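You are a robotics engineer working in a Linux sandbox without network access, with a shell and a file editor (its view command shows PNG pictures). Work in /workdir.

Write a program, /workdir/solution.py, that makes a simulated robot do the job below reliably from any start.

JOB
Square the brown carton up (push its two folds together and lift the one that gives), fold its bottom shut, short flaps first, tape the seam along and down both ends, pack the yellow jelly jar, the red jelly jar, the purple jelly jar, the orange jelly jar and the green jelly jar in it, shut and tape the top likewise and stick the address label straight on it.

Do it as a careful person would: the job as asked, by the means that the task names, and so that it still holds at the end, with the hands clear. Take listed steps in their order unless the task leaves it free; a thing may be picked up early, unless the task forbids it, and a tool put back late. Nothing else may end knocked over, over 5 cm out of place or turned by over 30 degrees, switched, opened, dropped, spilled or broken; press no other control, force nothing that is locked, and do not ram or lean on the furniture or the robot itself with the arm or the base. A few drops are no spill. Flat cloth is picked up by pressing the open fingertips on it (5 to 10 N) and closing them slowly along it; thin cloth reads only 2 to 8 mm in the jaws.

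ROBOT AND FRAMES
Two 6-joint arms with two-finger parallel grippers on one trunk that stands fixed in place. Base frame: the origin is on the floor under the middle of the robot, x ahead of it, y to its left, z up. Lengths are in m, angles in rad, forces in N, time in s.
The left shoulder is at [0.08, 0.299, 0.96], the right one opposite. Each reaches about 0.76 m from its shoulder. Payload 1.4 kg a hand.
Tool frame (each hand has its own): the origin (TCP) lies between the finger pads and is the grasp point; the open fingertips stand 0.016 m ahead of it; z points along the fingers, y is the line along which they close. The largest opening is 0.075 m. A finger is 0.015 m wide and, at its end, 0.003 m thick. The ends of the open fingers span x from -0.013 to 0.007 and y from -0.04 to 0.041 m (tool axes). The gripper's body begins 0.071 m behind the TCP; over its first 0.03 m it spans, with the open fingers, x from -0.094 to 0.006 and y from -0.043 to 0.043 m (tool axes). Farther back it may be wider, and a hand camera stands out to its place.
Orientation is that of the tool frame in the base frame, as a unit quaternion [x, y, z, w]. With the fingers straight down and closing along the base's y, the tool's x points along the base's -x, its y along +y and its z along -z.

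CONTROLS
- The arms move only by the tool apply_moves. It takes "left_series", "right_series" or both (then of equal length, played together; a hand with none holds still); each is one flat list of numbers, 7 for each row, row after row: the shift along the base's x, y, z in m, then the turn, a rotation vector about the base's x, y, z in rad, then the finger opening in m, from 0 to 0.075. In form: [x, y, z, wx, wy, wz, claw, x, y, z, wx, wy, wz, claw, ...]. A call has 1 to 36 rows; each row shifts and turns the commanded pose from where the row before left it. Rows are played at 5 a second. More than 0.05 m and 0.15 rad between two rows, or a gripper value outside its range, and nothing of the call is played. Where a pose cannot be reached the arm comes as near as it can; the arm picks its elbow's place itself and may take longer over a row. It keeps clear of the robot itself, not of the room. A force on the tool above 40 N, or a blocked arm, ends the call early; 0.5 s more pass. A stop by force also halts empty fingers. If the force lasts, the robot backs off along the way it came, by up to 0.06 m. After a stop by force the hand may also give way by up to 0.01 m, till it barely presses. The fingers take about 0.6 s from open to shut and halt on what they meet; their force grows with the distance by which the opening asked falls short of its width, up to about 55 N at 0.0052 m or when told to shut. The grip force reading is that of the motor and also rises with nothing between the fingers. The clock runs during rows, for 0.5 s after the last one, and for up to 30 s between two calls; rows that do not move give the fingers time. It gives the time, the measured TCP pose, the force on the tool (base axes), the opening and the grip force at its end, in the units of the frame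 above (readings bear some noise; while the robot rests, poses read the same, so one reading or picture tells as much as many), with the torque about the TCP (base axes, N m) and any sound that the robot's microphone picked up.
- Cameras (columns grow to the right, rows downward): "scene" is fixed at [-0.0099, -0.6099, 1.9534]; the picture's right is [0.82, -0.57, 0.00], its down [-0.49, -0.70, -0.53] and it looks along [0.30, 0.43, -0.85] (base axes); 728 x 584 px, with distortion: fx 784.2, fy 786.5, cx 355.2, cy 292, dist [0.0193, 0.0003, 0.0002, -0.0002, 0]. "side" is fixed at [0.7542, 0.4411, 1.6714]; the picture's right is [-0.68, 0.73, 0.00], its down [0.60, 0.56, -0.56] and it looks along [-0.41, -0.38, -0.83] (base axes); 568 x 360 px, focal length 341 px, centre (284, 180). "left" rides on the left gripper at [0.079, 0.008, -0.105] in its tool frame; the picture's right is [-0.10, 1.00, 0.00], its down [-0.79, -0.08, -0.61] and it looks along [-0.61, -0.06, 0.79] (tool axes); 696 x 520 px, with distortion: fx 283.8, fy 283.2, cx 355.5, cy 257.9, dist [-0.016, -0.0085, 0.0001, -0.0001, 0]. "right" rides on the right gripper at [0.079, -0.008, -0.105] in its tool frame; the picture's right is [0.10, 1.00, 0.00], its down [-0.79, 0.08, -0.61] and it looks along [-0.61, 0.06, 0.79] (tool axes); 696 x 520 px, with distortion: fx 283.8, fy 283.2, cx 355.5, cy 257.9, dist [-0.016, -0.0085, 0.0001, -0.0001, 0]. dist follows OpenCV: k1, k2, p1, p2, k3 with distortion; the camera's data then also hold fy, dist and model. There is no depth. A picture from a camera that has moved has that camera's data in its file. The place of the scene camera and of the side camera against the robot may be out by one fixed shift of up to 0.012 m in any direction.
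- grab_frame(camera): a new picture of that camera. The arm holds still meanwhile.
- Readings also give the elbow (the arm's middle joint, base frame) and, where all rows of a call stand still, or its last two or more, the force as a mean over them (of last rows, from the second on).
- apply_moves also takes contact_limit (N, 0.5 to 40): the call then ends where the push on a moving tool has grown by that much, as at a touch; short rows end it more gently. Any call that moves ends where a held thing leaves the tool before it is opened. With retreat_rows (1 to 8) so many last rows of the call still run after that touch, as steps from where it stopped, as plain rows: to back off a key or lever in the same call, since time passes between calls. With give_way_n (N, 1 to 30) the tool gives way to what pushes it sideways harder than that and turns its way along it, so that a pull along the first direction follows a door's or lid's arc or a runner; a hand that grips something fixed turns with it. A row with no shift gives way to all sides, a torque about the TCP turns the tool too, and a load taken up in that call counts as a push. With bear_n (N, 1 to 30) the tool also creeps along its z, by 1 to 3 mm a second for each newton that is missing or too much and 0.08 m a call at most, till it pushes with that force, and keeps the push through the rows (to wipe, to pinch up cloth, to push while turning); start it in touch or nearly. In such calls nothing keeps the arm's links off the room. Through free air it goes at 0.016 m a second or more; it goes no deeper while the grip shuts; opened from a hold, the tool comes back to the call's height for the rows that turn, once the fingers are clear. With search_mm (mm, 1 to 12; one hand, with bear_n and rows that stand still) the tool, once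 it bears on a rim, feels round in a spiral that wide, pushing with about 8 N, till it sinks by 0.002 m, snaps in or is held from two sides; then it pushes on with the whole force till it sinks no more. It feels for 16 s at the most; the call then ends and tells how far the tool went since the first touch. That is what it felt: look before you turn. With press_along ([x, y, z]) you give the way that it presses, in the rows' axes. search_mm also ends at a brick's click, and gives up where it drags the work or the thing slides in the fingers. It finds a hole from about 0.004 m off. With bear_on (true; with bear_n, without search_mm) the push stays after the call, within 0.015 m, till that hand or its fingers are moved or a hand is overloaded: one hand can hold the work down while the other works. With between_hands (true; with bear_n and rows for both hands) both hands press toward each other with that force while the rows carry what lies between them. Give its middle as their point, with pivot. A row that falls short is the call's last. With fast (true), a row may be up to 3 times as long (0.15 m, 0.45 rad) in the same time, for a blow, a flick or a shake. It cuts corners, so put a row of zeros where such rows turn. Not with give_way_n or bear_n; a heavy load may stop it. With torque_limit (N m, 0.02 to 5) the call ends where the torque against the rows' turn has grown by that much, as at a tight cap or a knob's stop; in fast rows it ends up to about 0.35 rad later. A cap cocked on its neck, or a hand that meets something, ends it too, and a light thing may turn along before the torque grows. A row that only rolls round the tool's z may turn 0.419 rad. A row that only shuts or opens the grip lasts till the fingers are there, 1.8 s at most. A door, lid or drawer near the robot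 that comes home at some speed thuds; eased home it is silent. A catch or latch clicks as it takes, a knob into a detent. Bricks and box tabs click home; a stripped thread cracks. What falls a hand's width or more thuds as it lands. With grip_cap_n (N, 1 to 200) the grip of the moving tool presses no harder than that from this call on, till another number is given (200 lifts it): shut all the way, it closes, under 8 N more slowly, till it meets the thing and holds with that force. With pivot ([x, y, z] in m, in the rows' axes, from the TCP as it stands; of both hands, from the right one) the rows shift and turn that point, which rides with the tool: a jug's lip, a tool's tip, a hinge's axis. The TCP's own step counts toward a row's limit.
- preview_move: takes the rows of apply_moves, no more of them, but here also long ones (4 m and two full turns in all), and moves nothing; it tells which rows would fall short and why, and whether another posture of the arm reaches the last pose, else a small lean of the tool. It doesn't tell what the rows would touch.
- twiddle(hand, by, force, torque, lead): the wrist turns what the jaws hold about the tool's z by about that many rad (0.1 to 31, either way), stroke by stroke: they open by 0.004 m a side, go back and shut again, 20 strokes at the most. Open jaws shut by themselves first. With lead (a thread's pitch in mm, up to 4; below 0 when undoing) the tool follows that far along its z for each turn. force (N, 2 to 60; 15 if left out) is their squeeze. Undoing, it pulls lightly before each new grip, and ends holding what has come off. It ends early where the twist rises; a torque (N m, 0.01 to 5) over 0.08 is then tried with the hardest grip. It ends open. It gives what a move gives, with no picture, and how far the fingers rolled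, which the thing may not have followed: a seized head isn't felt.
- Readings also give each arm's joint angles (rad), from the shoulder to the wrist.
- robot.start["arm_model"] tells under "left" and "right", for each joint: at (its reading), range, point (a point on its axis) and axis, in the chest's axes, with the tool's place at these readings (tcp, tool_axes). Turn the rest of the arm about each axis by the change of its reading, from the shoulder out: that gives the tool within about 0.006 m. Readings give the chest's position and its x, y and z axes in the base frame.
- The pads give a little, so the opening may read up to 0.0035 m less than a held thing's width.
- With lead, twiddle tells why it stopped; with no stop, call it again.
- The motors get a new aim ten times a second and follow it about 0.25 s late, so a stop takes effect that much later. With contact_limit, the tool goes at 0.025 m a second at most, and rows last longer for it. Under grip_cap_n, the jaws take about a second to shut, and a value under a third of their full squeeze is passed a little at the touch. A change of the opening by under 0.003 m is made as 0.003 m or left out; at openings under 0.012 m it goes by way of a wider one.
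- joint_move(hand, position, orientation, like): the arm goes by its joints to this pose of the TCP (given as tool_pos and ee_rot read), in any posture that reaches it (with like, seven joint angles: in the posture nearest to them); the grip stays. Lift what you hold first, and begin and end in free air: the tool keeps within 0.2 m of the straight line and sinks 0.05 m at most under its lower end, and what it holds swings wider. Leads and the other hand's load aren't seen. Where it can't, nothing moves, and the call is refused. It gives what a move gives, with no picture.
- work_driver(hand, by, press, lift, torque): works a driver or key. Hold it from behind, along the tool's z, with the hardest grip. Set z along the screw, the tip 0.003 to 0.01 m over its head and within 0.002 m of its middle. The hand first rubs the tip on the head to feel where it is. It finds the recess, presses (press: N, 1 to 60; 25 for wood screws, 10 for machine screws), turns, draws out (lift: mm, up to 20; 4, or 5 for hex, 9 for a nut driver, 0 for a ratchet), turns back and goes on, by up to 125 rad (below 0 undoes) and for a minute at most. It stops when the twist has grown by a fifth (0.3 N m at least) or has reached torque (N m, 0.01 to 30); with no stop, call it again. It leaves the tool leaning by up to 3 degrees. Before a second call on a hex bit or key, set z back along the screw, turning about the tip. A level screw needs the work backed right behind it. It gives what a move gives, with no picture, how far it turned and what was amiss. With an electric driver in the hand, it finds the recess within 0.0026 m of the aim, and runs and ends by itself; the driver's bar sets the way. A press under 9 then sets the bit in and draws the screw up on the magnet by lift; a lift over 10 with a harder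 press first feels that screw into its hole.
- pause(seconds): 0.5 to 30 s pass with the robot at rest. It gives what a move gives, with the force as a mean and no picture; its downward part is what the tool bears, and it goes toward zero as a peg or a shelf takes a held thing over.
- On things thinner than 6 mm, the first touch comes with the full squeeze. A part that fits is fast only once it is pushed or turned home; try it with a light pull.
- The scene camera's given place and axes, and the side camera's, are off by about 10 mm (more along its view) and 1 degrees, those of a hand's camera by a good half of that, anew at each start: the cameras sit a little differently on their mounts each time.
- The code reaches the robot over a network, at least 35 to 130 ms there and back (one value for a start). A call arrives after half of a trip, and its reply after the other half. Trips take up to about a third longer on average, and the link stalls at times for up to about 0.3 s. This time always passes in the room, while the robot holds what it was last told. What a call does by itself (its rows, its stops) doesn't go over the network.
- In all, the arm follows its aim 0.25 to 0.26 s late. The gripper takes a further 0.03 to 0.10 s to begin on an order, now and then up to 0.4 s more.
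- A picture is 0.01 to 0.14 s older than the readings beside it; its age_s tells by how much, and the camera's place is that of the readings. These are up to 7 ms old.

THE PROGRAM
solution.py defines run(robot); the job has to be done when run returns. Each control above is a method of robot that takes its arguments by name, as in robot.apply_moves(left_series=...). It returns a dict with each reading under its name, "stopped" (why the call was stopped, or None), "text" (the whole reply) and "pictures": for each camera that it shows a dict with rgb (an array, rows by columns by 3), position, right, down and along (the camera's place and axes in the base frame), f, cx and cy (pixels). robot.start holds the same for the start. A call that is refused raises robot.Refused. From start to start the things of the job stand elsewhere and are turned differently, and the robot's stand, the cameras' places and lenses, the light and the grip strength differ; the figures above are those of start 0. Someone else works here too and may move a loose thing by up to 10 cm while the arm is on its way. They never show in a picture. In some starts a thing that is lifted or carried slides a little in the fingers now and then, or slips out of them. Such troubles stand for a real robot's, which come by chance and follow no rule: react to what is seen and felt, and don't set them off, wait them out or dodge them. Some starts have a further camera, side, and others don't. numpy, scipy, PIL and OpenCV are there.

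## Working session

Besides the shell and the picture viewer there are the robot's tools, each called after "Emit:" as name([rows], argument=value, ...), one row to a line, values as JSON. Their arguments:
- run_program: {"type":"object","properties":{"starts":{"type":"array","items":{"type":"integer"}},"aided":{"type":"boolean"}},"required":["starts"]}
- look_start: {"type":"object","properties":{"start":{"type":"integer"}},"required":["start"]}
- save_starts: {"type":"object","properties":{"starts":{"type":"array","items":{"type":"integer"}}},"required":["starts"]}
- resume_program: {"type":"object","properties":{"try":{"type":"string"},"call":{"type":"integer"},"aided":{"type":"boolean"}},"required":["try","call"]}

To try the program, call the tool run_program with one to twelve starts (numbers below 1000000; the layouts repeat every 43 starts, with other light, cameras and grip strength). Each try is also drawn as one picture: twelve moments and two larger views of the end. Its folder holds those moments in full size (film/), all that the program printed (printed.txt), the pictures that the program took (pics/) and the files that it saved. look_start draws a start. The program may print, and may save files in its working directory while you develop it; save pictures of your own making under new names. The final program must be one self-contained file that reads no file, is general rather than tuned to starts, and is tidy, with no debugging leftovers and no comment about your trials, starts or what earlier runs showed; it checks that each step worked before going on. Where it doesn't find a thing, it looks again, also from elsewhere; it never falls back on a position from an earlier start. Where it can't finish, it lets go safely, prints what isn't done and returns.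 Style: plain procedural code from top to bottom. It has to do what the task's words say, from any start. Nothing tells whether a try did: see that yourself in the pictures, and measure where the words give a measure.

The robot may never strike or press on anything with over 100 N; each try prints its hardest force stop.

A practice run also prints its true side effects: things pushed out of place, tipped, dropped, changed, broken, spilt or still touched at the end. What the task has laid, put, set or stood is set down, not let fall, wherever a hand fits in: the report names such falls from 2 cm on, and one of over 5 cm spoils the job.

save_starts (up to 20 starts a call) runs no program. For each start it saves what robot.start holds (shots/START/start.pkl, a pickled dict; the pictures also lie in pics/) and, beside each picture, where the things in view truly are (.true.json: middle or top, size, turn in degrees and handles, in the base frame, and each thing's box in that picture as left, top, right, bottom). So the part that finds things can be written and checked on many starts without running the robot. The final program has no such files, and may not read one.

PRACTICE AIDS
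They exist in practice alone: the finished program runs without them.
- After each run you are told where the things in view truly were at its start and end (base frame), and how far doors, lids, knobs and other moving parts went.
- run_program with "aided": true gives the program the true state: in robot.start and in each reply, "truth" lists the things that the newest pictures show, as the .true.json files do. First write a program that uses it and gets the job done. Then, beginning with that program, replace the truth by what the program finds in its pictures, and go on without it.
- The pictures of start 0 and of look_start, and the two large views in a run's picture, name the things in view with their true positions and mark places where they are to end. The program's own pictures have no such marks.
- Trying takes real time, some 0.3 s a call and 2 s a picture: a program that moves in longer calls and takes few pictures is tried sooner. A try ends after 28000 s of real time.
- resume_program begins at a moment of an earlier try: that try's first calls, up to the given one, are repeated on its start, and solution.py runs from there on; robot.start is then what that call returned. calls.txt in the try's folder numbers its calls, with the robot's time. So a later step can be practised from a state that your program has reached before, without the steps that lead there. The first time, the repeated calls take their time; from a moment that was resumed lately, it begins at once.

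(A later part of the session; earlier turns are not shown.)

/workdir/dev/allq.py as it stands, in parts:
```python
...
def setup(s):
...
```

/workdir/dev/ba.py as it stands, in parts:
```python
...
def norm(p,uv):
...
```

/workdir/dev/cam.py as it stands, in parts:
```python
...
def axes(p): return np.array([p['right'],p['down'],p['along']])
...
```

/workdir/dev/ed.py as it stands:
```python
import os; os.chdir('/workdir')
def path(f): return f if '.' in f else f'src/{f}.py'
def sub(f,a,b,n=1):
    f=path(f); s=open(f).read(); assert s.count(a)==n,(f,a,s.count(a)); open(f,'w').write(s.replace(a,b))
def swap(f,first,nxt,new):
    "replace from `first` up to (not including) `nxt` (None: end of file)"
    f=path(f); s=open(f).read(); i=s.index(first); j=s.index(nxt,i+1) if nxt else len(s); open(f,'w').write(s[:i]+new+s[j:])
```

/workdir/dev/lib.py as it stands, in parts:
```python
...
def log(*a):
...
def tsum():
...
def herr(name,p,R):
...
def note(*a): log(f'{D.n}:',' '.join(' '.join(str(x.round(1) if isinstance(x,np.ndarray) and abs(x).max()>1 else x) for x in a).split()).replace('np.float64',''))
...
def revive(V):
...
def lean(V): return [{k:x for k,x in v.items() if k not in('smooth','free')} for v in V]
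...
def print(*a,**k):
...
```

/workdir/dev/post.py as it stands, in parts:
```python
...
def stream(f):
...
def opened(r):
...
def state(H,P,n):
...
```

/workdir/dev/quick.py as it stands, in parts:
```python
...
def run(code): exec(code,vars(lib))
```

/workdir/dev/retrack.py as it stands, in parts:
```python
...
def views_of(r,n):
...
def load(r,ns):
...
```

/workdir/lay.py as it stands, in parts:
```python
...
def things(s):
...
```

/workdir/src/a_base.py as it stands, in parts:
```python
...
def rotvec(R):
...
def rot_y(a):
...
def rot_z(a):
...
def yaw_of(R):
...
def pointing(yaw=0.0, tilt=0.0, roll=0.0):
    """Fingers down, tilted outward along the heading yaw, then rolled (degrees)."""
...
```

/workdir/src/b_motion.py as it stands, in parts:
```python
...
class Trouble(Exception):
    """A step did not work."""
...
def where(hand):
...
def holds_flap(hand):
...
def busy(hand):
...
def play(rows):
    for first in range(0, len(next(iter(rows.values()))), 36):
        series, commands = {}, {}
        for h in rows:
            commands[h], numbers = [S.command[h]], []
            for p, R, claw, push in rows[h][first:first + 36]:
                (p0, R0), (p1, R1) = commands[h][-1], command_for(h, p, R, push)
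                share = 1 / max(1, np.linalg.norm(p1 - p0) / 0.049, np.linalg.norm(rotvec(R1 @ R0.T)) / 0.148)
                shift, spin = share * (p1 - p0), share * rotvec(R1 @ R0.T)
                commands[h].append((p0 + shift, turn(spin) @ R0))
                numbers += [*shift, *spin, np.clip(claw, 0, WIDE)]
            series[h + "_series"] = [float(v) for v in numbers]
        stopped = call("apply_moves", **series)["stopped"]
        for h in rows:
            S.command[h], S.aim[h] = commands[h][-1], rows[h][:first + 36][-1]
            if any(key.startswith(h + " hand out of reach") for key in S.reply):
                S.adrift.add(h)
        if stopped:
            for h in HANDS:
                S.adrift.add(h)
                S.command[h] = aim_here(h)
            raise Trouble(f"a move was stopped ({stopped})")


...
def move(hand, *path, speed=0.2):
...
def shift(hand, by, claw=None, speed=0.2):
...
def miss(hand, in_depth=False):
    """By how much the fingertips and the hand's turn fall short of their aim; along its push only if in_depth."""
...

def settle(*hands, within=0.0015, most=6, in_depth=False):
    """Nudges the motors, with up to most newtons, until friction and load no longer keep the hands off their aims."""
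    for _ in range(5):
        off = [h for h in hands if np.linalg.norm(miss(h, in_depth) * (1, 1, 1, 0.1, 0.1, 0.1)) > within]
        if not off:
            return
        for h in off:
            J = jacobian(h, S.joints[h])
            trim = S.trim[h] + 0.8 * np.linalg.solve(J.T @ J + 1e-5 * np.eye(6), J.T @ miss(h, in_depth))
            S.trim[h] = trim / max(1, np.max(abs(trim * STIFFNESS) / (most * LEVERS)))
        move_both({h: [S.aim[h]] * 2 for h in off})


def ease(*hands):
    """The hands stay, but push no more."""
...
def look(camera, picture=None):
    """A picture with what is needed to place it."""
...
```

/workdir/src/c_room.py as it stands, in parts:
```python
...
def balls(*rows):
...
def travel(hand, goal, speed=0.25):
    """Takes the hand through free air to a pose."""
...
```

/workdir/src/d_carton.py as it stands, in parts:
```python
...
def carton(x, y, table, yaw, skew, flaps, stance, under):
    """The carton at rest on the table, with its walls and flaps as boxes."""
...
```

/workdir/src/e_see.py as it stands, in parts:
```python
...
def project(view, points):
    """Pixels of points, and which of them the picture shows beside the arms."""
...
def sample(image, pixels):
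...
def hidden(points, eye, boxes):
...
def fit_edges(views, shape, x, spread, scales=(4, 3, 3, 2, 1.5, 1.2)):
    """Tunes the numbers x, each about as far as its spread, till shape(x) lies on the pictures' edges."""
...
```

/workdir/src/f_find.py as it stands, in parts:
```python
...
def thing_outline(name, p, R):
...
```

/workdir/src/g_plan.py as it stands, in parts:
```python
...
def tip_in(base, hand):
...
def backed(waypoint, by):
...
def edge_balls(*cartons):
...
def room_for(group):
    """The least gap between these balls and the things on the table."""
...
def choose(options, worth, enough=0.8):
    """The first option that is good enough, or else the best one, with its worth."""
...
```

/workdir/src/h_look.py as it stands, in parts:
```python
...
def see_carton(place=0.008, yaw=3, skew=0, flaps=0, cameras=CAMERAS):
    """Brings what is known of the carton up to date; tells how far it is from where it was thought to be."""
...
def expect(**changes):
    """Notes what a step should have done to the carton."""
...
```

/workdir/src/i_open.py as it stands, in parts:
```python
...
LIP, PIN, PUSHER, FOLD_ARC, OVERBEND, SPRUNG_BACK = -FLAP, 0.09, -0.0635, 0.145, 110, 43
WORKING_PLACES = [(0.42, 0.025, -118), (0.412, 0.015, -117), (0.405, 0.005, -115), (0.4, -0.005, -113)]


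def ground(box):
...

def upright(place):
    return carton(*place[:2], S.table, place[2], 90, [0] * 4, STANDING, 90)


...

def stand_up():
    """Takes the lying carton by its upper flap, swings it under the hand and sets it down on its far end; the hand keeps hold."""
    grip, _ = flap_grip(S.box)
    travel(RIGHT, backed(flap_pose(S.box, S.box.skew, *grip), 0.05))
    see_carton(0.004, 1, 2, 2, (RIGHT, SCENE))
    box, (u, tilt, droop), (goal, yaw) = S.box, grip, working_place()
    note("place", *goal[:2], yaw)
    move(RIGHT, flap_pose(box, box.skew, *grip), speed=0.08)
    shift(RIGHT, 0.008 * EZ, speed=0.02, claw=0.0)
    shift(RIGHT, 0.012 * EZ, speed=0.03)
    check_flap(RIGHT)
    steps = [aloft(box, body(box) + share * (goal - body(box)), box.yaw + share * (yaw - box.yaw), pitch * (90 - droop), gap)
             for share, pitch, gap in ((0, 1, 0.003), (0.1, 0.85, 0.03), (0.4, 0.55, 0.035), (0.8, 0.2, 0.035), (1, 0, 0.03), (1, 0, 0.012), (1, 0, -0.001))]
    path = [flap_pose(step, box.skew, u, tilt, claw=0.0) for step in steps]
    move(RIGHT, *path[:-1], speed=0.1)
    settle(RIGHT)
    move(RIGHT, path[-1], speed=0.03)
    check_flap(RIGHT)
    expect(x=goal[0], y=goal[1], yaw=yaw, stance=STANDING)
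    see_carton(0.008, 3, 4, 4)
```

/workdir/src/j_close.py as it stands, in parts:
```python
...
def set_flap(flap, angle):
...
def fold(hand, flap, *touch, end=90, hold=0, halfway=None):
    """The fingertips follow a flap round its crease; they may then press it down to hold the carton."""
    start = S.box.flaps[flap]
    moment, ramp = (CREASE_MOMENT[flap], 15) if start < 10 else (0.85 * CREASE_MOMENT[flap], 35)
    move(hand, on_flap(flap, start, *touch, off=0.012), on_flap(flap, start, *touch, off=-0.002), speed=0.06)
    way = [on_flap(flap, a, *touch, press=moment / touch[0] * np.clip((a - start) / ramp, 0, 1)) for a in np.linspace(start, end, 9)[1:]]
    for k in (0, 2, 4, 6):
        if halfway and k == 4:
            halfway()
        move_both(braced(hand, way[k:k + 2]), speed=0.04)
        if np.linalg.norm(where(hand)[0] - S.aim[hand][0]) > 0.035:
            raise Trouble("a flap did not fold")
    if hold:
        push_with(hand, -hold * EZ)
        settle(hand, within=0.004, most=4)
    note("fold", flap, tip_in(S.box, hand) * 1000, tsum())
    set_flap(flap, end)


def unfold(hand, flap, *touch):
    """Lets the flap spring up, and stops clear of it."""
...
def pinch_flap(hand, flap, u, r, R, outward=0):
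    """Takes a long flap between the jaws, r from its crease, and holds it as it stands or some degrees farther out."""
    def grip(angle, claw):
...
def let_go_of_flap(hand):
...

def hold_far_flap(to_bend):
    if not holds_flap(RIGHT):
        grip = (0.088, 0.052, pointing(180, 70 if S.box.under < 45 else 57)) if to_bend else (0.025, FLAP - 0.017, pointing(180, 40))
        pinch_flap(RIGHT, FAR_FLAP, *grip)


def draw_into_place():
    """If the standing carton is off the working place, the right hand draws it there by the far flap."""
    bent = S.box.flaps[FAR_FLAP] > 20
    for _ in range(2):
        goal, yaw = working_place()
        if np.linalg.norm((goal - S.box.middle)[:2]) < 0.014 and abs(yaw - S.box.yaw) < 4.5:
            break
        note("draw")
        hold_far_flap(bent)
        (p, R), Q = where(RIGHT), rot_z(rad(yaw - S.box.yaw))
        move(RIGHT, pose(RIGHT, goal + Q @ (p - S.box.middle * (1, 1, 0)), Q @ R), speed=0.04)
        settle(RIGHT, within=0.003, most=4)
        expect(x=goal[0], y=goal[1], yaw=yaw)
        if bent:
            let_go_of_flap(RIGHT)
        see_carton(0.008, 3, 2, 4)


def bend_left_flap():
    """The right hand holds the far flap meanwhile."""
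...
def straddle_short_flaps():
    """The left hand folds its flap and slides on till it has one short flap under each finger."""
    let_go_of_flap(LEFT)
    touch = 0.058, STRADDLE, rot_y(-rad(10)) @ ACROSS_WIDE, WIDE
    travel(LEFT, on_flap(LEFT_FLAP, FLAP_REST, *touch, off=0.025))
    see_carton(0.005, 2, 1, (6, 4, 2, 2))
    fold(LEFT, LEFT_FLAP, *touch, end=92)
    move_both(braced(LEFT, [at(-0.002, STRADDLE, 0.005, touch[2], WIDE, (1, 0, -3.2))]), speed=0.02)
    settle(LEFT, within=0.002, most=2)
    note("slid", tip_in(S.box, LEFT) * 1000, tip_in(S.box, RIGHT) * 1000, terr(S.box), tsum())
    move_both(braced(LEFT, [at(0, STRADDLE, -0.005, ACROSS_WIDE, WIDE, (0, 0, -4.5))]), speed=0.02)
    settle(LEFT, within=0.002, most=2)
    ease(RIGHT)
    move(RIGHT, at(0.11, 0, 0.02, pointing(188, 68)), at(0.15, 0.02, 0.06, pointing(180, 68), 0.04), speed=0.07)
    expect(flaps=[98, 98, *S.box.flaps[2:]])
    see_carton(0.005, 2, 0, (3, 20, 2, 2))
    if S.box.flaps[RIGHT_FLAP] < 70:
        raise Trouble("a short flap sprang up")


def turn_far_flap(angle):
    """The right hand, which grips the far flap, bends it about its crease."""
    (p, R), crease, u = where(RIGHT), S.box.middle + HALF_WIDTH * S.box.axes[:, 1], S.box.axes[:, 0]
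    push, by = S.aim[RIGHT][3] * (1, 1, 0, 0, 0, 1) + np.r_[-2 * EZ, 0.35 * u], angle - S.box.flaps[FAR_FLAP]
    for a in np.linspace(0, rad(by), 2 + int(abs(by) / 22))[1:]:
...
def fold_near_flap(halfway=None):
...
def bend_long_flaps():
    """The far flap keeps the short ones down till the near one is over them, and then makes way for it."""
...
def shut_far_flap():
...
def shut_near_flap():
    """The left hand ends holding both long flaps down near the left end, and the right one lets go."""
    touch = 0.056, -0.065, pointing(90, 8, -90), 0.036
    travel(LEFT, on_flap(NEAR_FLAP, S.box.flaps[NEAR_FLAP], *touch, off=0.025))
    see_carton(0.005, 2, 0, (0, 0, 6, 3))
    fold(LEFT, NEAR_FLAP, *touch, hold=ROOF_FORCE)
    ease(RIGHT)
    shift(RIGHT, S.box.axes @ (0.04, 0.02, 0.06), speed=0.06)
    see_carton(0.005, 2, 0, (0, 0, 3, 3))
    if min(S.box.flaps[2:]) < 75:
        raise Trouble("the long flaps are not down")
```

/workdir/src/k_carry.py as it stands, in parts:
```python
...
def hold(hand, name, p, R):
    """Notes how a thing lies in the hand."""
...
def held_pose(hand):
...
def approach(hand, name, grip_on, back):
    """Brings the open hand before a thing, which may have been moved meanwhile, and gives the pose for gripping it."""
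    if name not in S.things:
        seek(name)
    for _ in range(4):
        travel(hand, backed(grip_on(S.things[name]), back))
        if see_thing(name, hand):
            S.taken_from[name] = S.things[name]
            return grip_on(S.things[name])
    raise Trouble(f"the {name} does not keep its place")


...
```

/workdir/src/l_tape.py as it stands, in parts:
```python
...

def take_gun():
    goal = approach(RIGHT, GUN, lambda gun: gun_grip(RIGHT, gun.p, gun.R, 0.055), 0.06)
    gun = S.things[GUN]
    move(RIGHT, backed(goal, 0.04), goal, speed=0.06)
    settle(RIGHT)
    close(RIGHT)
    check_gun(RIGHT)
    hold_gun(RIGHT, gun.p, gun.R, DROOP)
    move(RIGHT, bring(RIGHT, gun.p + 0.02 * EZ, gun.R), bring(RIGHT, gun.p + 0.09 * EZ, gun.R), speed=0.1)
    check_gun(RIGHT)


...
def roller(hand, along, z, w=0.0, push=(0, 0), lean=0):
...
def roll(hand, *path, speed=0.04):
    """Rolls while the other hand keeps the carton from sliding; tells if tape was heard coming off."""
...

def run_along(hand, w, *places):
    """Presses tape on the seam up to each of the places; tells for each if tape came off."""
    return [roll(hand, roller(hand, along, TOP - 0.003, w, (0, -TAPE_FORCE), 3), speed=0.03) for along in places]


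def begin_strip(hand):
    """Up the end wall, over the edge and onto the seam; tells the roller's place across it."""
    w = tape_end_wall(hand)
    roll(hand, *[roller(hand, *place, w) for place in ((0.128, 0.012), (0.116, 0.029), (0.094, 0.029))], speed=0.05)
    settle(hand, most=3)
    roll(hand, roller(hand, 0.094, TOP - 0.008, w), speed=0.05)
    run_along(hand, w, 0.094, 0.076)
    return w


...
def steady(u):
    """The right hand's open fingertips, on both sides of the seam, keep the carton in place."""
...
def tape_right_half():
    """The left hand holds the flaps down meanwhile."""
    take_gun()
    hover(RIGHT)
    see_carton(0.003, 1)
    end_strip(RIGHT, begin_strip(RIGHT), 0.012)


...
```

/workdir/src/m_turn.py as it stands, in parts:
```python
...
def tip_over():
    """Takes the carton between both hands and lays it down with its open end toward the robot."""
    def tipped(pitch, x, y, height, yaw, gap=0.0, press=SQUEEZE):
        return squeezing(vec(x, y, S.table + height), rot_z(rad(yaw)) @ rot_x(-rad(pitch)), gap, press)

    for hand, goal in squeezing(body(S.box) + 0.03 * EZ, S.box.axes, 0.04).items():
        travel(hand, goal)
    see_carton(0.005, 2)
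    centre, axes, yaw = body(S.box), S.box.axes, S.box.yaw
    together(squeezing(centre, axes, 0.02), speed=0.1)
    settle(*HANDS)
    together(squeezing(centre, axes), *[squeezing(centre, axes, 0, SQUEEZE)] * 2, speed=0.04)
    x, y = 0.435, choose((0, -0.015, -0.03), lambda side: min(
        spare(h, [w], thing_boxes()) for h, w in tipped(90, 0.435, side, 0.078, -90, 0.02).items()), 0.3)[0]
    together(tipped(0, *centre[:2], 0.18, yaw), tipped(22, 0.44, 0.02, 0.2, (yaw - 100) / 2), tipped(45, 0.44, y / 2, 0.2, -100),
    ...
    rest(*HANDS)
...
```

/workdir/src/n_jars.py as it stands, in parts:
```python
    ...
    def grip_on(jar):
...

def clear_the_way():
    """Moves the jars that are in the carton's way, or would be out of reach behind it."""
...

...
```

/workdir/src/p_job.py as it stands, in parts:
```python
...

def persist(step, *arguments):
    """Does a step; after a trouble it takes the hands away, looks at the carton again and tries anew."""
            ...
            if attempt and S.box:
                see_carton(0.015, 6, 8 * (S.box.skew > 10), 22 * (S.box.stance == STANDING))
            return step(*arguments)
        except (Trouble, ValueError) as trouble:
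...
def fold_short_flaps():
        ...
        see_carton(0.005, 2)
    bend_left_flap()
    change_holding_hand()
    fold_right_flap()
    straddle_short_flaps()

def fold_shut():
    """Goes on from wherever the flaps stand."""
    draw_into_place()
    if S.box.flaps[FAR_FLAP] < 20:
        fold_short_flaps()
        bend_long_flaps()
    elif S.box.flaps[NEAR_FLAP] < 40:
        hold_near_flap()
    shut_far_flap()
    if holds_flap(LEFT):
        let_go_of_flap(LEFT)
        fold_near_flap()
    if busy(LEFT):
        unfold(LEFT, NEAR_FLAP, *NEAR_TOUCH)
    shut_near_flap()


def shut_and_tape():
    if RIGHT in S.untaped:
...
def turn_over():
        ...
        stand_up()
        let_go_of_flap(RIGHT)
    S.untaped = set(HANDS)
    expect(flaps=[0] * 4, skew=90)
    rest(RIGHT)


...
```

```bash
cd /workdir && python3 /tmp/r29.py | grep -v "^[01]\.[0-9] \["; python3 /tmp/r60.py | head -24 | cut -c1-130
cat > /tmp/wp.py <<'E'
from allq import *
for s in range(43):
    setup(s)
    try: run('clear_the_way()')
    except Exception as e: print(s,'FAIL',e)
    o=[]
    for x,y,yaw in WORKING_PLACES:
        row=[]
        for skew in (90,52,43,36):
            m=vec(x,y,0)+rot_z(rad(yaw))@(HALF_WIDTH*vec(-np.cos(rad(skew)),1-np.sin(rad(skew)),0))
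            row.append(round(room_for(edge_balls(carton(*m[:2],S.table,yaw,skew,[0]*4,STANDING,0)))*1000))
        o.append(row)
    if min(o[0])<22: print(s,o,flush=True)
E
cd dev && PYTHONPATH=. python3 /tmp/wp.py; grep -h -E "see .* s[3-6][0-9] " /workdir/runs/125*/log.txt | cut -c1-120 | head -40
```

```text
270 270 [[ -24.   38.   85.   27.    7.  -11.]
 [  56.  -57.  147.   48.  -53. -107.]] [ 0.525 -0.496  0.854] [ 0.274 -0.266  1.067]
[[ -24.   38.   85.   27.    7.  -11.]
 [ -25.   16.  102.   30.   -5.  -27.]
 [  22.  -31.  123.   42.  -41.  -70.]
 [  56.  -57.  147.   48.  -53. -107.]]
474 474 [[ -25.   39.   84.   27.    8.  -13.]
 [  56.  -58.  147.   48.  -52. -108.]] [ 0.524 -0.506  0.854] [ 0.273 -0.265  1.067]
[[ -25.   39.   84.   27.    8.  -13.]
 [  -4.   -4.  117.   32.  -43.  -46.]
 [  18.  -27.  119.   42.  -38.  -63.]
 [  56.  -58.  147.   48.  -52. -108.]]
125_start60 stuck [ 14. -20. 138.  48.  25.  -9.] [('right hand out of reach, approached as far as the arm can', "row 6 (row 6: th
 gaps [(26, 75, [0.205, -0.156, 0.919, 0.006]), (27, 81, [0.201, -0.16, 0.934, 0.008]), (36, 90, [0.242, -0.219, 0.889, 0.006])]
[[  1. -19. 115.  67.  15. -42.]
 [-15. -44. 136.  -4.  14. -27.]
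 [ 32. -11. 166. -33. -24.  22.]
 [ 49.  12. 173. -81. -36.  17.]]
1 [ -2. -21. 117.  66.  14. -37.] 3 133 [-0.016 -0.298  1.206  0.045] hand 161 26 out 90
2 [ -3. -24. 119.  60.  13. -36.] 3 130 [-0.025 -0.295  1.202  0.045] hand 177 26 out 100
3 [ -5. -26. 121.  53.  13. -34.] 3 127 [-0.035 -0.292  1.198  0.045] hand 176 24 out 110
4 [ -6. -28. 123.  47.  13. -33.] 3 124 [-0.044 -0.289  1.193  0.045] hand 174 24 out 120
5 [ -8. -30. 125.  40.  13. -32.] 3 120 [-0.052 -0.285  1.188  0.045] hand 173 24 out 131
6 [ -9. -33. 126.  34.  13. -30.] 3 115 [-0.06  -0.28   1.183  0.045] hand 175 8 out 135
7 [-11. -35. 128.  27.  13. -29.] 3 111 [-0.068 -0.276  1.177  0.045] hand 172 8 out 130
8 [-12. -37. 130.  21.  13. -28.] 3 105 [-0.076 -0.27   1.171  0.045] hand 169 8 out 124
9 [-14. -39. 132.  14.  12. -26.] 3 100 [-0.083 -0.265  1.165  0.045] hand 166 8 out 118
10 [-15. -41. 134.   8.  12. -25.] 3 94 [-0.089 -0.259  1.158  0.045] hand 164 8 out 111
11 [-17. -44. 136.   1.  12. -23.] 3 88 [-0.095 -0.253  1.151  0.045] hand 161 8 out 104
12 [-14. -42. 138.  -0.   9. -21.] 3 98 [-0.092 -0.263  1.156  0.045] hand 162 8 out 113
13 [-11. -40. 140.  -2.   7. -17.] 3 107 [-0.086 -0.272  1.163  0.045] hand 163 8 out 122
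14 [ -5. -36. 143.  -6.   3. -11.] 3 123 [-0.073 -0.288  1.175  0.045] hand 161 8 out 136
15 [  1. -32. 147. -10.  -2.  -5.] 0 132 [ 0.033 -0.3    1.037  0.045] hand 146 24 out 146
16 [  7. -28. 151. -14.  -7.   1.] 24 123 [ 0.271 -0.269  0.944  0.024] hand 123 24 out 152
125_start21 stuck [ 53.  42. 151. -84. -36. -87.] [('right hand out of reach, approached as far as the arm can', "row 5 (row 5: th
 gaps [(8, 8, [0.17, -0.13, 0.903, 0.04]), (9, 22, [0.194, -0.149, 0.903, 0.04]), (21, 26, [0.207, -0.089, 0.884, 0.036])]
85: see 0.66 (0.413,0.057) t0 y-99 s46 [ 1 0 -2 -2] | err[1 1 -1] y-0.1 s1 t0 rw45
89: see 0.67 (0.412,0.057) t1 y-99 s45 [ 1 1 -2 -2] | err[1 2 0] y0.3 s0 t0 rw45
103: see 0.60 (0.460,0.055) t0 y-118 s51 [ 2 -1 0 5] | err[0 0 1] y0.2 s-1 t89 rw52
146: see 0.70 (0.487,-0.119) t3 y-100 s45 [-1 0 0 -2] | err[-2 2 0] y0.4 s-1 t0 rw46
151: see 0.75 (0.486,-0.119) t0 y-100 s46 [-1 0 0 -3] | err[-2 0 1] y-0.0 s-0 t0 rw46
165: see 0.54 (0.457,0.057) t0 y-119 s54 [-3 3 2 1] | err[-2 1 -2] y-0.8 s1 t91 rw53
101: see 0.65 (0.446,0.045) t1 y-106 s42 [ 0 0 -2 -2] | err[0 1 0] y0.4 s-0 t0 rw42
106: see 0.68 (0.446,0.045) t1 y-106 s42 [ 1 -1 -2 -2] | err[0 2 0] y0.5 s0 t0 rw42
120: see 0.51 (0.456,0.054) t0 y-119 s49 [-4 2 2 0] | err[1 -2 -4] y-0.9 s1 t92 bb3 rw48
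279: see 0.71 (0.435,-0.062) t-1 y-102 s42 [ 0 1 0 -2] | err[0 -1 0] y-0.1 s-0 t0 rw42
284: see 0.69 (0.436,-0.062) t-0 y-102 s42 [ 1 2 1 -3] | err[-1 -1 -1] y-0.2 s-1 t0 rw42
298: see 0.36 (0.455,0.075) t0 y-119 s34 [-5 2 0 -5] | err[-27 30 1] y-4.5 s-31 t90 bt-6 rw65
301: see 0.44 (0.419,0.059) t-0 y-104 s48 [ 1 -6 4 4] | err[7 6 1] y9.7 s-16 t90 bb-2 bt-6 rw64
311: see 0.31 (0.471,0.045) t0 y-116 s48 [4 1 7 5] | err[-20 -19 0] y17.1 s-31 t89 bb3 rw80
314: see 0.47 (0.500,0.032) t-0 y-133 s60 [-3 5 17 -1] | err[-24 6 0] y0.5 s-20 t89 bb3 rw80
314: see 0.23 (0.462,0.133) t-1 y-141 s45 [12 19 -7 1] | err[-48 4 -29] y-7.8 s-35 t89 bb3 rw80
324: see 0.38 (0.454,0.037) t0 y-112 s58 [ 1 -5 13 8] | err[-11 -35 2] y15.2 s-15 t83 bb3 rw73
327: see 0.22 (0.448,0.136) t-1 y-143 s59 [-2 1 0 7] | err[-38 16 -13] y-15.1 s-15 t83 bb3 rw73
346: see 0.41 (0.504,-0.001) t0 y-120 s62 [ -3 8 5 -12] | err[-9 -17 1] y-12.7 s23 t90 rw39
349: see 0.46 (0.533,-0.030) t0 y-121 s57 [61 3 -6 -3] | err[1 23 1] y-13.9 s18 t90 rw39
349: see 0.28 (0.473,0.130) t0 y-157 s99 [77 8 6 11] | err[-20 2 -1] y-49.6 s60 t90 rw39
363: see 0.33 (0.462,0.031) t-0 y-112 s57 [57 -2 0 4] | err[ 2 -63 2] y18.6 s1 t81 rw56
366: see 0.45 (0.513,0.025) t0 y-130 s56 [71 -5 -6 13] | err[-6 -16 2] y0.9 s0 t81 rw56
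366: see 0.16 (0.450,0.093) t-0 y-133 s56 [ 7 6 -3 6] | err[66 6 -11] y-2.8 s-0 t81 rw56
376: see 0.25 (0.460,0.044) t-0 y-117 s60 [75 -2 -2 19] | err[-2 -71 6] y6.5 s8 t67 bb-10 rw52
379: see 0.31 (0.502,0.039) t-0 y-123 s54 [ 80 -18 -14 27] | err[-14 -33 6] y0.3 s3 t66 bb-10 rw52
379: see 0.20 (0.477,0.092) t1 y-140 s56 [-7 -2 5 13] | err[39 7 -41] y-16.3 s5 t66 bb-10 rw52
390: see 0.21 (0.418,0.044) t0 y-118 s55 [73 30 2 21] | err[123 -58 1] y1.0 s7 t90 rw48
393: see 0.67 (0.577,-0.018) t-0 y-119 s50 [87 11 6 -4] | err[2 -2 1] y-0.4 s1 t90 rw48
393: see 0.21 (0.401,0.025) t-1 y-125 s34 [ 18 41 105 2] | err[ 56 -139 63] y-6.5 s-15 t90 rw48
407: see 0.27 (0.476,0.063) t-0 y-123 s46 [88 5 4 0] | err[-16 -72 2] y7.9 s-2 t80 bb-3 rw48
410: see 0.42 (0.523,0.023) t0 y-133 s50 [87 -3 -3 10] | err[-6 -13 2] y-2.8 s2 t80 bb-3 rw48
410: see 0.19 (0.341,0.086) t-0 y-88 s40 [-2 -3 15 9] | err[63 -15 173] y43.0 s-8 t80 bb-3 rw48
420: see 0.24 (0.484,0.057) t-0 y-122 s47 [90 -6 -3 15] | err[-15 -68 7] y-0.4 s4 t63 bb-13 rw43
423: see 0.26 (0.527,0.051) t-0 y-126 s47 [80 -7 -3 13] | err[-30 -30 6] y-4.4 s5 t63 bb-13 rw43
423: see 0.20 (0.492,0.097) t-1 y-140 s44 [3 0 5 1] | err[48 -12 -38] y-18.3 s2 t63 bb-13 rw43
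434: see 0.20 (0.488,0.060) t0 y-120 s49 [93 18 3 12] | err[-33 7 78] y9.9 s17 t26
447: see 0.19 (0.489,0.060) t0 y-119 s48 [92 1 1 13] | err[-34 8 78] y10.4 s16 t26
143: see 0.72 (0.448,-0.078) t-0 y-112 s44 [ 0 0 -1 -4] | err[0 2 2] y0.4 s0 t0 rw44
148: see 0.68 (0.450,-0.078) t1 y-112 s45 [ 1 0 -1 -3] | err[0 4 1] y0.4 s1 t0 rw44Traceback (most recent call last):
  File "/tmp/wp.py", line 1, in <module>
    from allq import *
  File "/workdir/dev/allq.py", line 2, in <module>
    from quick import *
  File "/workdir/dev/quick.py", line 3, in <module>
    sys.path.insert(0,'/workdir/dev'); import lib; from lib import *
                                       ^^^^^^^^^^
  File "/workdir/dev/lib.py", line 3, in <module>
    for _f in sorted(glob.glob('/workdir/src/*.py')): exec(compile(open(_f).read(),_f,'exec'))
                                                      ~~~~^^^^^^^^^^^^^^^^^^^^^^^^^^^^^^^^^^^^
  File "/workdir/src/a_base.py", line 4, in <module>
    import cv2
ModuleNotFoundError: No module named 'cv2'
```

```bash
cd /workdir && cp /tmp/wp.py dev/wp.py && python3 dev/wp.py; grep -n -A8 "^279:" runs/125_start19/log.txt | cut -c1-140; python3 dev/post.py 125_start19 285 296 | cut -c1-170
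```

```text
0 [[1000, 34, 13, 6], [1000, 47, 27, 16], [1000, 1000, 42, 27], [1000, 1000, 55, 40]]
3 [[1000, 42, 22, 7], [1000, 1000, 35, 19], [1000, 1000, 50, 34], [1000, 1000, 1000, 48]]
8 [[1000, 42, 22, 7], [1000, 1000, 35, 19], [1000, 1000, 50, 34], [1000, 1000, 1000, 48]]
9 [[1000, -9, -19, -25], [1000, 2, -9, -15], [1000, 15, 0, -6], [1000, 30, 10, 2]]
13 [[57, 23, 11, 2], [1000, 35, 22, 11], [1000, 48, 35, 24], [1000, 1000, 47, 36]]
17 [[1000, 34, 16, 11], [1000, 49, 28, 20], [1000, 1000, 43, 30], [1000, 1000, 57, 42]]
18 [[1000, 49, 29, 12], [1000, 1000, 43, 25], [1000, 1000, 58, 41], [1000, 1000, 1000, 54]]
19 [[35, -2, -4, -14], [46, 2, -1, -4], [56, 6, 2, 0], [1000, 17, 2, 2]]
20 [[1000, 42, 22, 7], [1000, 1000, 35, 19], [1000, 1000, 50, 34], [1000, 1000, 1000, 48]]
21 [[17, 6, 2, 2], [29, 16, 9, 4], [38, 26, 20, 15], [47, 36, 30, 25]]
23 [[1000, 35, 15, 2], [1000, 48, 28, 12], [1000, 1000, 43, 28], [1000, 1000, 1000, 40]]
28 [[57, 23, 11, 2], [1000, 35, 22, 11], [1000, 48, 35, 24], [1000, 1000, 47, 36]]
29 [[-2, -2, -4, -4], [2, 2, 1, -4], [2, 2, 2, 2], [7, 4, 2, 2]]
33 [[1000, 42, 22, 7], [1000, 1000, 35, 19], [1000, 1000, 50, 34], [1000, 1000, 1000, 48]]
35 [[28, 17, 14, 11], [39, 29, 26, 21], [49, 41, 37, 32], [1000, 1000, 47, 42]]
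36 [[1000, 39, 29, 21], [1000, 1000, 41, 33], [1000, 1000, 1000, 46], [1000, 1000, 1000, 1000]]
34:279: see 0.71 (0.435,-0.062) t-1 y-102 s42 [ 0 1 0 -2] | err[0 -1 0] y-0.1 s-0 t0 rw42
35:279: see 0.29 (0.433,-0.078) t2 y-100 s2 [3 1 0 0] | err[16 -46 0] y1.3 s-40 t0 rw42
36-284: see 0.69 (0.436,-0.062) t-0 y-102 s42 [ 1 2 1 -3] | err[-1 -1 -1] y-0.2 s-1 t0 rw42
37-284: place 0.4686042768294811 0.06269126937939261 -118
38-298: see 0.36 (0.455,0.075) t0 y-119 s34 [-5 2 0 -5] | err[-27 30 1] y-4.5 s-31 t90 bt-6 rw65
39-301: see 0.44 (0.419,0.059) t-0 y-104 s48 [ 1 -6 4 4] | err[7 6 1] y9.7 s-16 t90 bb-2 bt-6 rw64
40-301: see 0.22 (0.420,0.169) t-1 y-113 s29 [-1 4 10 4] | err[-29 -17 -84] y0.2 s-35 t90 bb-2 bt-6 rw64
41-301: STEP 2 shutting and taping the bottom 503 1421
42-301: draw
43-311: see 0.31 (0.471,0.045) t0 y-116 s48 [4 1 7 5] | err[-20 -19 0] y17.1 s-31 t89 bb3 rw80
285 stand_up L[-214 354 255] e[3 0 -1] r0 F[0 0 -1] o75 R[-52 -17 98] e[-3 0 0] r0 F[1 -1 3] o50 | err[-1 -1 -1] y-0.2 s-1 t0 rw42
286 stand_up R[-46 -17 113] e[2 0 7] r2 F[-1 0 -1] o3 | err[12 -1 -9] y4.8 s24 t14 bb-12 rw18
287 stand_up R[-46 -16 126] e[3 1 7] r2 F[1 0 -2] o3 | err[12 -8 -13] y4.8 s21 t17 bb-11 rw20
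288 stand_up R[51 99 253] e[15 -2 17] r5 F[2 -1 3] o3 | err[135 -145 -105] y18.8 s-28 t80 bb-5 rw69
289 settle R[51 98 251] e[15 -3 15] r4 F[1 -3 3] o3 | err[138 -144 -106] y19.8 s-28 t80 bb-5 rw70
290 settle R[52 100 249] e[16 -1 13] r4 F[2 -3 5] o3 | err[139 -144 -106] y19.8 s-30 t81 bb-5 rw72
291 settle R[52 100 247] e[15 -1 11] r4 F[2 -4 5] o3 | err[140 -144 -106] y19.8 s-31 t81 bb-4 rw72
292 settle R[52 100 245] e[16 0 9] r3 F[3 -5 5] o3 | err[141 -144 -106] y19.8 s-32 t81 bb-4 rw74
293 settle R[51 100 245] e[15 0 9] r3 F[5 -5 6] o3 | err[143 -144 -107] y20.8 s-32 t81 bb-4 rw74
294 stand_up R[68 67 60] e[-3 16 14] r4 F[5 6 7] o3 | err[-29 -12 3] y4.5 s-33 t84 rw74
```

```bash
cd /workdir && cat > dev/wp.py <<'E'
from allq import *
for s in (9,19,29,21,35,0,13):
    setup(s); run('clear_the_way()')
    print(s,{n:(t.p[:2].round(3).tolist(),round(yaw_of(t.R))) for n,t in S.things.items() if n in(LABEL,GUN)})
    x,y,yaw=choose(WORKING_PLACES,lambda at:room_for(edge_balls(upright(at))),0.02)[0]
    for dx in (-0.02,0,0.02):
        row=[]
        for dy in (0,-.015,-.03,-.045,-.06,-.075):
            cs=[]
            for skew in (52,43,88):
                m=vec(x+dx,y+dy,0)+rot_z(rad(yaw))@(HALF_WIDTH*vec(-np.cos(rad(skew)),1-np.sin(rad(skew)),0))
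                cs.append(carton(*m[:2],S.table,yaw,skew,[0]*4,STANDING,0))
            row.append(round(room_for(edge_balls(*cs))*1000))
        print('  ',x,dx,row)
E
python3 dev/wp.py
```

```text
9 {'tape gun': ([0.691, -0.32], 11), 'address label': ([0.509, 0.27], -9)}
   0.42 -0.02 [-14, -1, 13, 28, 43, 58]
   0.42 0 [-19, -5, 10, 25, 40, 55]
   0.42 0.02 [-23, -8, 7, 22, 37, 52]
19 {'tape gun': ([0.631, -0.441], 5), 'address label': ([0.54, 0.205], 0)}
   0.42 -0.02 [2, 2, 2, 2, 2, 9]
   0.42 0 [-4, -4, -4, -2, -1, 4]
   0.42 0.02 [-16, -16, -16, -16, -16, -10]
29 {'tape gun': ([0.716, -0.551], -10), 'address label': ([0.562, 0.119], 24)}
   0.4 -0.02 [18, 23, 28, 33, 38, 43]
   0.4 0 [2, 5, 10, 14, 20, 25]
   0.4 0.02 [2, 2, 2, 2, 2, 6]
21 {'tape gun': ([0.681, -0.491], 5), 'address label': ([0.59, 0.155], 0)}
   0.412 -0.02 [27, 31, 36, 40, 43, 48]
   0.412 0 [9, 13, 16, 22, 24, 28]
   0.412 0.02 [2, 2, 2, 2, 8, 9]
35 {'tape gun': ([0.681, -0.514], 4), 'address label': ([0.608, 0.156], -2)}
   0.42 -0.02 [32, 36, 41, 44, 48, 52]
   0.42 0 [14, 17, 22, 25, 28, 33]
   0.42 0.02 [2, 3, 2, 8, 10, 13]
0 {'tape gun': ([0.641, -0.292], 5), 'address label': ([0.542, 0.301], 1)}
   0.42 -0.02 [28, 37, 49, 1000, 100, 85]
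   0.42 0 [13, 27, 41, 56, 98, 83]
   0.42 0.02 [10, 25, 40, 55, 57, 47]
13 {'tape gun': ([0.681, -0.441], 5), 'address label': ([0.59, 0.205], 0)}
   0.42 -0.02 [29, 32, 37, 40, 44, 48]
   0.42 0 [11, 14, 17, 22, 25, 28]
   0.42 0.02 [2, 2, 2, 3, 7, 12]
```

```bash
cd /workdir && python3 - <<'E'
import sys; sys.path.insert(0,'dev')
from ed import *
# working place
sub('i_open','''(0.4, -0.005, -113)]
''','''(0.4, -0.005, -113)]
SQUARING_PLACES = [(0.395, -0.02, -110), (0.39, -0.035, -107)]
''')
swap('i_open','def upright(place):','def stand_up():','''def upright(place, skew=90):
    """The standing carton with its far wall where that of the squared carton at this place is."""
    middle = vec(*place[:2], 0) + rot_z(rad(place[2])) @ (HALF_WIDTH * vec(-np.cos(rad(skew)), 1 - np.sin(rad(skew)), 0))
    return carton(*middle[:2], S.table, place[2], skew, [0] * 4, STANDING, 90)


def working_place():
    """The middle and the yaw that let both hands work on the standing carton, and leave room for it as long as it is askew."""
    skew = S.box.skew
    place, _ = choose(WORKING_PLACES + SQUARING_PLACES * int(skew < 70), lambda at: min(
        room_for(edge_balls(upright(at))), 0.008 + room_for(edge_balls(upright(at, skew))) if skew < 70 else 1), 0.02)
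    return upright(place, skew).middle * (1, 1, 0), place[2]


''')
sub('i_open','''    expect(x=goal[0], y=goal[1], yaw=yaw, stance=STANDING)
    see_carton(0.008, 3, 4, 4)''','''    expect(x=goal[0], y=goal[1], yaw=yaw, stance=STANDING, skew=min(box.skew + 6, 90))
    see_carton(0.008, 3, 8 if box.skew < 70 else 3, 4)''')
# out of reach
sub('b_motion','''                S.adrift.add(h)
        if stopped:''','''                S.adrift.add(h)
                stopped = stopped or (off_aim(h) > 0.025 and "out of reach")
        if stopped:''')
sub('b_motion','''def settle(*hands''','''def off_aim(hand, in_depth=False):
    return np.linalg.norm(miss(hand, in_depth) * (1, 1, 1, 0.1, 0.1, 0.1))


def settle(*hands''')
sub('b_motion','''np.linalg.norm(miss(h, in_depth) * (1, 1, 1, 0.1, 0.1, 0.1)) > within]''','''off_aim(h, in_depth) > within]''')
# approach
sub('k_carry','''            S.taken_from[name] = S.things[name]
            return grip_on(S.things[name])''','''            S.taken_from[name], goal = S.things[name], grip_on(S.things[name])
            if np.linalg.norm(rotvec(goal[1] @ S.aim[hand][1].T)) > 0.25:
                travel(hand, backed(goal, back))
            return goal''')
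# flaps
swap('j_close','def hold_far_flap(to_bend):','def draw_into_place','''def hold_far_flap(to_bend):
    """To be bent, the flap is taken by its right end, so flat that the hand rolls past the near flap."""
    by_end = (0.088, 0.052, pointing(180, 70)) if S.box.under < 45 else (0.094, 0.05, pointing(180, 68))
    if not holds_flap(RIGHT):
        pinch_flap(RIGHT, FAR_FLAP, *(by_end if to_bend else (0.025, FLAP - 0.017, pointing(180, 40))))


''')
sub('j_close','''    expect(flaps=[98, 98, *S.box.flaps[2:]])
    see_carton(0.005, 2, 0, (3, 20, 2, 2))
    if S.box.flaps[RIGHT_FLAP] < 70:
        raise Trouble("a short flap sprang up")
''','''    expect(flaps=[98, 98, *S.box.flaps[2:]])
    see_carton(0.005, 2, 0, 2)


def press_short_flaps():
    """They lie under the bent far flap already; the left hand comes down on them from above."""
    travel(LEFT, at(0, STRADDLE - 0.02, 0.06, ACROSS_WIDE, WIDE))
    move(LEFT, at(0, STRADDLE, 0.01, ACROSS_WIDE, WIDE), at(0, STRADDLE, -0.005, ACROSS_WIDE, WIDE, (0, 0, -4.5)), speed=0.04)
    expect(flaps=[98, 98, *S.box.flaps[2:]])
''')
sub('j_close','''    note("fold", flap, tip_in(S.box, hand) * 1000, tsum())
    set_flap(flap, end)''','''    note("fold", flap, tip_in(S.box, hand) * 1000, tsum())
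    set_flap(flap, end)
    if hold and not -0.006 < tip_in(S.box, hand)[2] < 0.014:
        raise Trouble("a long flap does not lie level under the fingers")''')
sub('j_close','''    shift(RIGHT, S.box.axes @ (0.04, 0.02, 0.06), speed=0.06)
    see_carton(0.005, 2, 0, (0, 0, 3, 3))
    if min(S.box.flaps[2:]) < 75:
        raise Trouble("the long flaps are not down")
''','''    shift(RIGHT, S.box.axes @ (0.04, 0.02, 0.06), speed=0.06)
    see_carton(0.005, 2)
''')
sub('j_close','''    ease(RIGHT)
    shift(RIGHT, S.box.axes @ (0.04, 0.02, 0.06), speed=0.06)
''','''    if busy(RIGHT):
        ease(RIGHT)
        shift(RIGHT, S.box.axes @ (0.04, 0.02, 0.06), speed=0.06)
''')
swap('p_job','def fold_shut():','def shut_and_tape','''def fold_shut():
    """Goes on from wherever the flaps stand."""
    if min(S.box.flaps[2:]) < 75:
        draw_into_place()
        if S.box.flaps[FAR_FLAP] < 15:
            fold_short_flaps()
        elif S.box.flaps[NEAR_FLAP] < 15:
            press_short_flaps()
        if S.box.flaps[NEAR_FLAP] < 35:
            bend_long_flaps()
        else:
            fold_near_flap()
        shut_far_flap()
        unfold(LEFT, NEAR_FLAP, *NEAR_TOUCH)
    shut_near_flap()


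''')
sub('p_job','''    bend_left_flap()
''','''    bend_left_flap()
    draw_into_place()
''')
sub('p_job','''def persist(step''','''def see_carton_anew():
    """Folded flaps that no tape holds have sprung up part of the way, but a bent far flap keeps the short ones down."""
    standing = S.box.stance == STANDING
    sprung = standing and S.untaped == set(HANDS) and S.box.flaps.max() > 15
    if sprung:
        expect(flaps=[50, 50, 25, 25])
    see_carton(0.015, 6, 8 * (S.box.skew > 10), standing * vec(20, 20, 16, 16))
    if sprung:
        short, spread = (86, 0) if S.box.flaps[FAR_FLAP] > 15 else (30, 14)
        expect(flaps=[short, short, *S.box.flaps[2:]])
        see_carton(0.005, 2, 2, (spread, spread, 4, 4))


def persist(step''')
sub('p_job','''                see_carton(0.015, 6, 8 * (S.box.skew > 10), 22 * (S.box.stance == STANDING))
''','''                see_carton_anew()
''')
sub('p_job','''        let_go_of_flap(RIGHT)
    S.untaped = set(HANDS)
''','''        let_go_of_flap(RIGHT)
    if S.box.under < 45:
        raise Trouble("the carton is still upside down")
    S.untaped = set(HANDS)
''')
# gun
sub('l_tape','''def take_gun():''','''def see_gun(hand):
    """Learns from the other cameras' last pictures how the gun has settled in the hand."""
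    def settled(x):
        Q = R @ rot_y(rad(x[0])) @ R.T
        return place + Q @ (p - place) + R @ x[1:], Q @ R

    (p, R), place, S.held[hand] = held_pose(hand), where(hand)[0], balls()
    views = [look(view["hand"], view) for view in S.views if view["hand"] != hand]
    fits = [fit_edges(views, lambda x: thing_outline(GUN, *settled(x)), [a, 0, 0, 0], [3, 0.004, 0.002, 0.002]) for a in range(-9, 10, 3)]
    x, score = max(fits, key=lambda fit: fit[1] - 0.0003 * fit[0][0] ** 2)
    note("gun", round(score, 2), x * (1, 1000, 1000, 1000), herr(GUN, p, R), herr(GUN, *settled(x)))
    hold(hand, GUN, *settled(x * (score > 0.45)))


def take_gun():''')
sub('l_tape','''    see_carton(0.003, 1)
    end_strip''','''    see_carton(0.003, 1)
    see_gun(RIGHT)
    end_strip''')
sub('l_tape','''    see_carton(0.005, 2)
    steady(0.025)''','''    see_carton(0.005, 2)
    see_gun(LEFT)
    steady(0.025)''')
swap('l_tape','def run_along(','def begin_strip','''def run_along(hand, w, *places):
    """Presses tape on the seam up to each of the places, steering against the roller's drift; tells for each if tape came off."""
    def drift():
        p, R = S.aim[hand][:2]
        return np.clip((held_pose(hand)[0] - p - R @ S.grip[hand].p) @ S.box.axes[:, 1], -0.015, 0.015)

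    return [roll(hand, roller(hand, along, TOP - 0.003, w - 0.7 * drift(), (0, -TAPE_FORCE), 3), speed=0.03) for along in places]


''')
E
grep -n "stand_up()\|skew" src/p_job.py src/m_turn.py | head -20
cat > /tmp/tp.py <<'E'
import sys; sys.path.insert(0,'/workdir/dev')
from retrack import *
import re
out=[]
for r in sorted(glob.glob('/workdir/runs/12[45]_*')):
    L=open(r+'/log.txt').read(); ns=[int(x) for x in re.findall(r'^(\d+): tape left',L,re.M)]
    neg=[int(x) for x in re.findall(r'^(\d+): fold 2 \[ ?-[56]',L,re.M)][:1]
    if not ns: continue
    H=dict(stream(r+'/hist.pkl')); P={x[0]:x[2:] for x in stream(r+'/replies.pkl')}
    for n in ns:
        state(H,P,max(k for k in H if k<=n)); V,_,_,b,_=views_of(r,n)
        f=sorted(x for x in glob.glob(r+'/my/*_left.png') if n-12<int(os.path.basename(x)[:-9])<n-2)[0]
        V=load(r,[int(os.path.basename(f)[:-9])])+V
        out.append((os.path.basename(r),n,lean(V),b))
pickle.dump(out,open('/workdir/cache/tapes.pk','wb')); print(len(out))
E
python3 /tmp/tp.py
```

```text
src/p_job.py:46:    see_carton(0.015, 6, 8 * (S.box.skew > 10), standing * vec(20, 20, 16, 16))
src/p_job.py:69:    if S.box.skew < 25:
src/p_job.py:73:        stand_up()
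src/p_job.py:78:    if S.box.skew < 80:
src/p_job.py:131:        stand_up()
src/p_job.py:136:    expect(flaps=[0] * 4, skew=90)
16
```

```bash
cd /workdir && cat > /tmp/tp2.py <<'E'
import sys; sys.path.insert(0,'/workdir/dev')
from retrack import *
import lib
S.errors={LEFT:np.zeros(12),RIGHT:np.zeros(12)}
for name,n,V,b in pickle.load(open('/workdir/cache/tapes.pk','rb')):
    r,H,P=opened(name) if name[-1]!='1' else (None,None,None)
    if r is None or not r.endswith(name): 
        r='/workdir/runs/'+name; H=dict(stream(r+'/hist.pkl')); P={x[0]:x[2:] for x in stream(r+'/replies.pkl')}
    state(H,P,max(k for k in H if k<=n)); V=revive(V); S.box=b; expect(flaps=[90]*4)
    print(name,n)
    for what,ws in (('tape',(-0.045,-0.01,0.01,0.045)),('none',(-0.065,-0.052,-0.045,-0.035))):
      for hand in HANDS:
        places = [(u, CARD + 0.001) for u in np.arange(0, 0.101, 0.02)] + [(HALF_LENGTH + CARD + 0.001, -z) for z in (0.012, 0.03)]
        points = np.array([[(END[hand] * u, w, z) for w in ws] for u, z in places]) @ S.box.axes.T + S.box.middle
        most = np.full((2,len(places)), np.nan)
        for view in V:
            pixels, shown = project(view, points)
            shown &= ~hidden(points.reshape(-1, 3), view["place"], S.box.boxes).reshape(shown.shape)
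            colours = sample(view["smooth"], pixels)
            vivid = 1 - colours.min(2) / (colours.max(2) + 1); bright=np.log(colours.max(2)+1)
            clear = shown.all(1) & (np.linalg.norm(pixels[:, 0] - pixels[:, 3], axis=1) > 25*(ws[3]-ws[0])/0.09)
            most = np.fmax(most, np.where(clear, [x[:, 1:3].mean(1) - x[:, ::3].mean(1) for x in (vivid,bright)], np.nan))
        print('  ',what,hand[0],*[' '.join('--' if np.isnan(x) else f'{x*100:2.0f}' for x in m)+' |' for m in most])
E
python3 /tmp/tp2.py | grep -v "none r"
```

```text
124_start0 335
   tape l 22 20 20 18 17 17 -- -- |  5  6  6  8  8 10 -- -- |
   tape r 22 24 26 29 31 -- -- -- |  5  5  4  3  2 -- -- -- |
   none l  0  0  0 -0  0  0 -- -- |  0  1  0  1  0  1 -- -- |
124_start19 525
   tape l 40 40 40 39 40  1 -- -- |  8  7  6  6  5  2 -- -- |
   tape r 40 39 26 23 30 33 -- -- |  8  6  5  8  9 12 -- -- |
   none l  0 -0  0 -0  0  1 -- -- | -0  1  0  1  1 -0 -- -- |
124_start29 351
   tape l -3 -5  2 29 31 35 -- -- | 12 11 10  8  4  6 -- -- |
   tape r -3  4 14 24 31 37 -- -- | 12  8  7  5  5  2 -- -- |
   none l -- -- --  0  0  1 -- -- | -- -- --  1  1  0 -- -- |
125_start0 327
   tape l 21 19 18 18 16 17  9 10 | 15 14 17 16 10 11 16 14 |
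   tape r 21 24 26 30 35 38 -- -- | 15  9  5  3  1  1 -- -- |
   none l  0  0  0  0 -0  1 -- -- | -1  2 -0 -1 -0 -1 -- -- |
125_start1 391
   tape l -18 21 21 19 18 29 -- -- | 18 19 18 11  9 10 -- -- |
   tape r -18 -9  5 20 30 35 -- -- | 18 13  9  4  3  8 -- -- |
   none l -0 -0  0  0  0  1 -- -- | -1 -0 -0 -0  0 -1 -- -- |
125_start12 431
   tape l 47 47 47 47 47 48 -- -- | 19 20 18 16  8  7 -- -- |
   tape r 47 47 46 46 48 49 -- -- | 19 15 10  5  3  3 -- -- |
   none l  0 -0  0 -0  0 -0 -- -- |  0  0 -0  1  1  1 -- -- |
125_start21 385
   tape l -20 -25 -26 -11 13 26 -- -- | 16 17 16 17 19 19 -- -- |
   tape r -20 -15 -10  5 20 29 -- -- | 16 13  9  8  6  6 -- -- |
   none l -1 -1  0  0  0  0 -- -- |  0  0 -0  0  0 -0 -- -- |
125_start29 423
   tape l -3 -6 -1 15 29 34 -- -- | 12 11 11  9  7  7 -- -- |
   tape r -3  4 15 24 32 37 -- -- | 12  9  7  8  5  1 -- -- |
   none l -- -- -- -0  0  1 -- -- | -- -- --  1  1  0 -- -- |
125_start3 382
   tape l 37 37 38 37 37 39 -- -- | 14 14 15 12  8  9 -- -- |
   tape r 37 37 38 25 30 34 -- -- | 14  9  7  3  3  3 -- -- |
   none l  0 -0  0 -1  0 -0 -- -- | -0  1 -1  1  1  1 -- -- |
125_start35 439
   tape l -3 -5 -4 13 26 31 -- -- | 18 16 15 18 18 21 -- -- |
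   tape r -3  2  6 16 25 32 -- -- | 18 14 10  7  7  9 -- -- |
   none l -0 -0  1  1  0  1 -- -- |  1  1  0 -1  1 -1 -- -- |
125_start38 450
   tape l 30 30 29 29 29 30 -- -- | 13 12 14 15 11 10 -- -- |
   tape r 30  6 17 27 36 40 -- -- | 13  9  8  6  1  4 -- -- |
   none l  0  0 -0 -0  0  1 -- -- | -1  1  0  0  1 -1 -- -- |
125_start5 336
   tape l 22 22 22 22 21 22 -- -- | 14 15 15 16 11  8 -- -- |
   tape r 22  3 16 27 33 35 -- -- | 14 10  9  5  0  4 -- -- |
   none l --  0 -1 -0 -0 -1 -- -- | --  0  1  0  0  0 -- -- |
125_start60 314
   tape l -22 -26 -28 -24 -7 15 -- -- | 17 18 19 17 12  9 -- -- |
   tape r -22 -9  8 24 33 37 -- -- | 17 11  7  3  1 48 -- -- |
   none l -0  0  0  0 -0 -0 -- -- | -1  0 -0 -0  1  0 -- -- |
125_start8 336
   tape l 40 39 37  5 24 32 -- -- | 15 14 12 10  7  7 -- -- |
   tape r 40 41 42 43 44 46 -- -- | 15 12  9  4  3  4 -- -- |
   none l -0 -0  0  0 -0 -0 -- -- |  1 -0 -1  1  0 -0 -- -- |
125_start8 1019
   tape l 40 39 30 26 26 33  1  3 | 12 13 12  8  6  5 -3 -0 |
   tape r 40 41 41 44 43 45 22 20 | 12 13 12  6  5  8 14 12 |
   none l  1  0  0  0 -0 -1  0 -0 | -0 -1  1 -0 -1  0  1 -2 |
125_start8 1108
   tape l 40 40 38 27 26 34 18 17 | 12 14 12  8  6  5 17 17 |
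   tape r 40 41 42 44 44 44 22 21 | 12 13 11  6  4  7 13 12 |
   none l  1  0  0  0 -0 -1 -1 -1 | -0 -1  1 -2 -0  1 -1 -2 |
```

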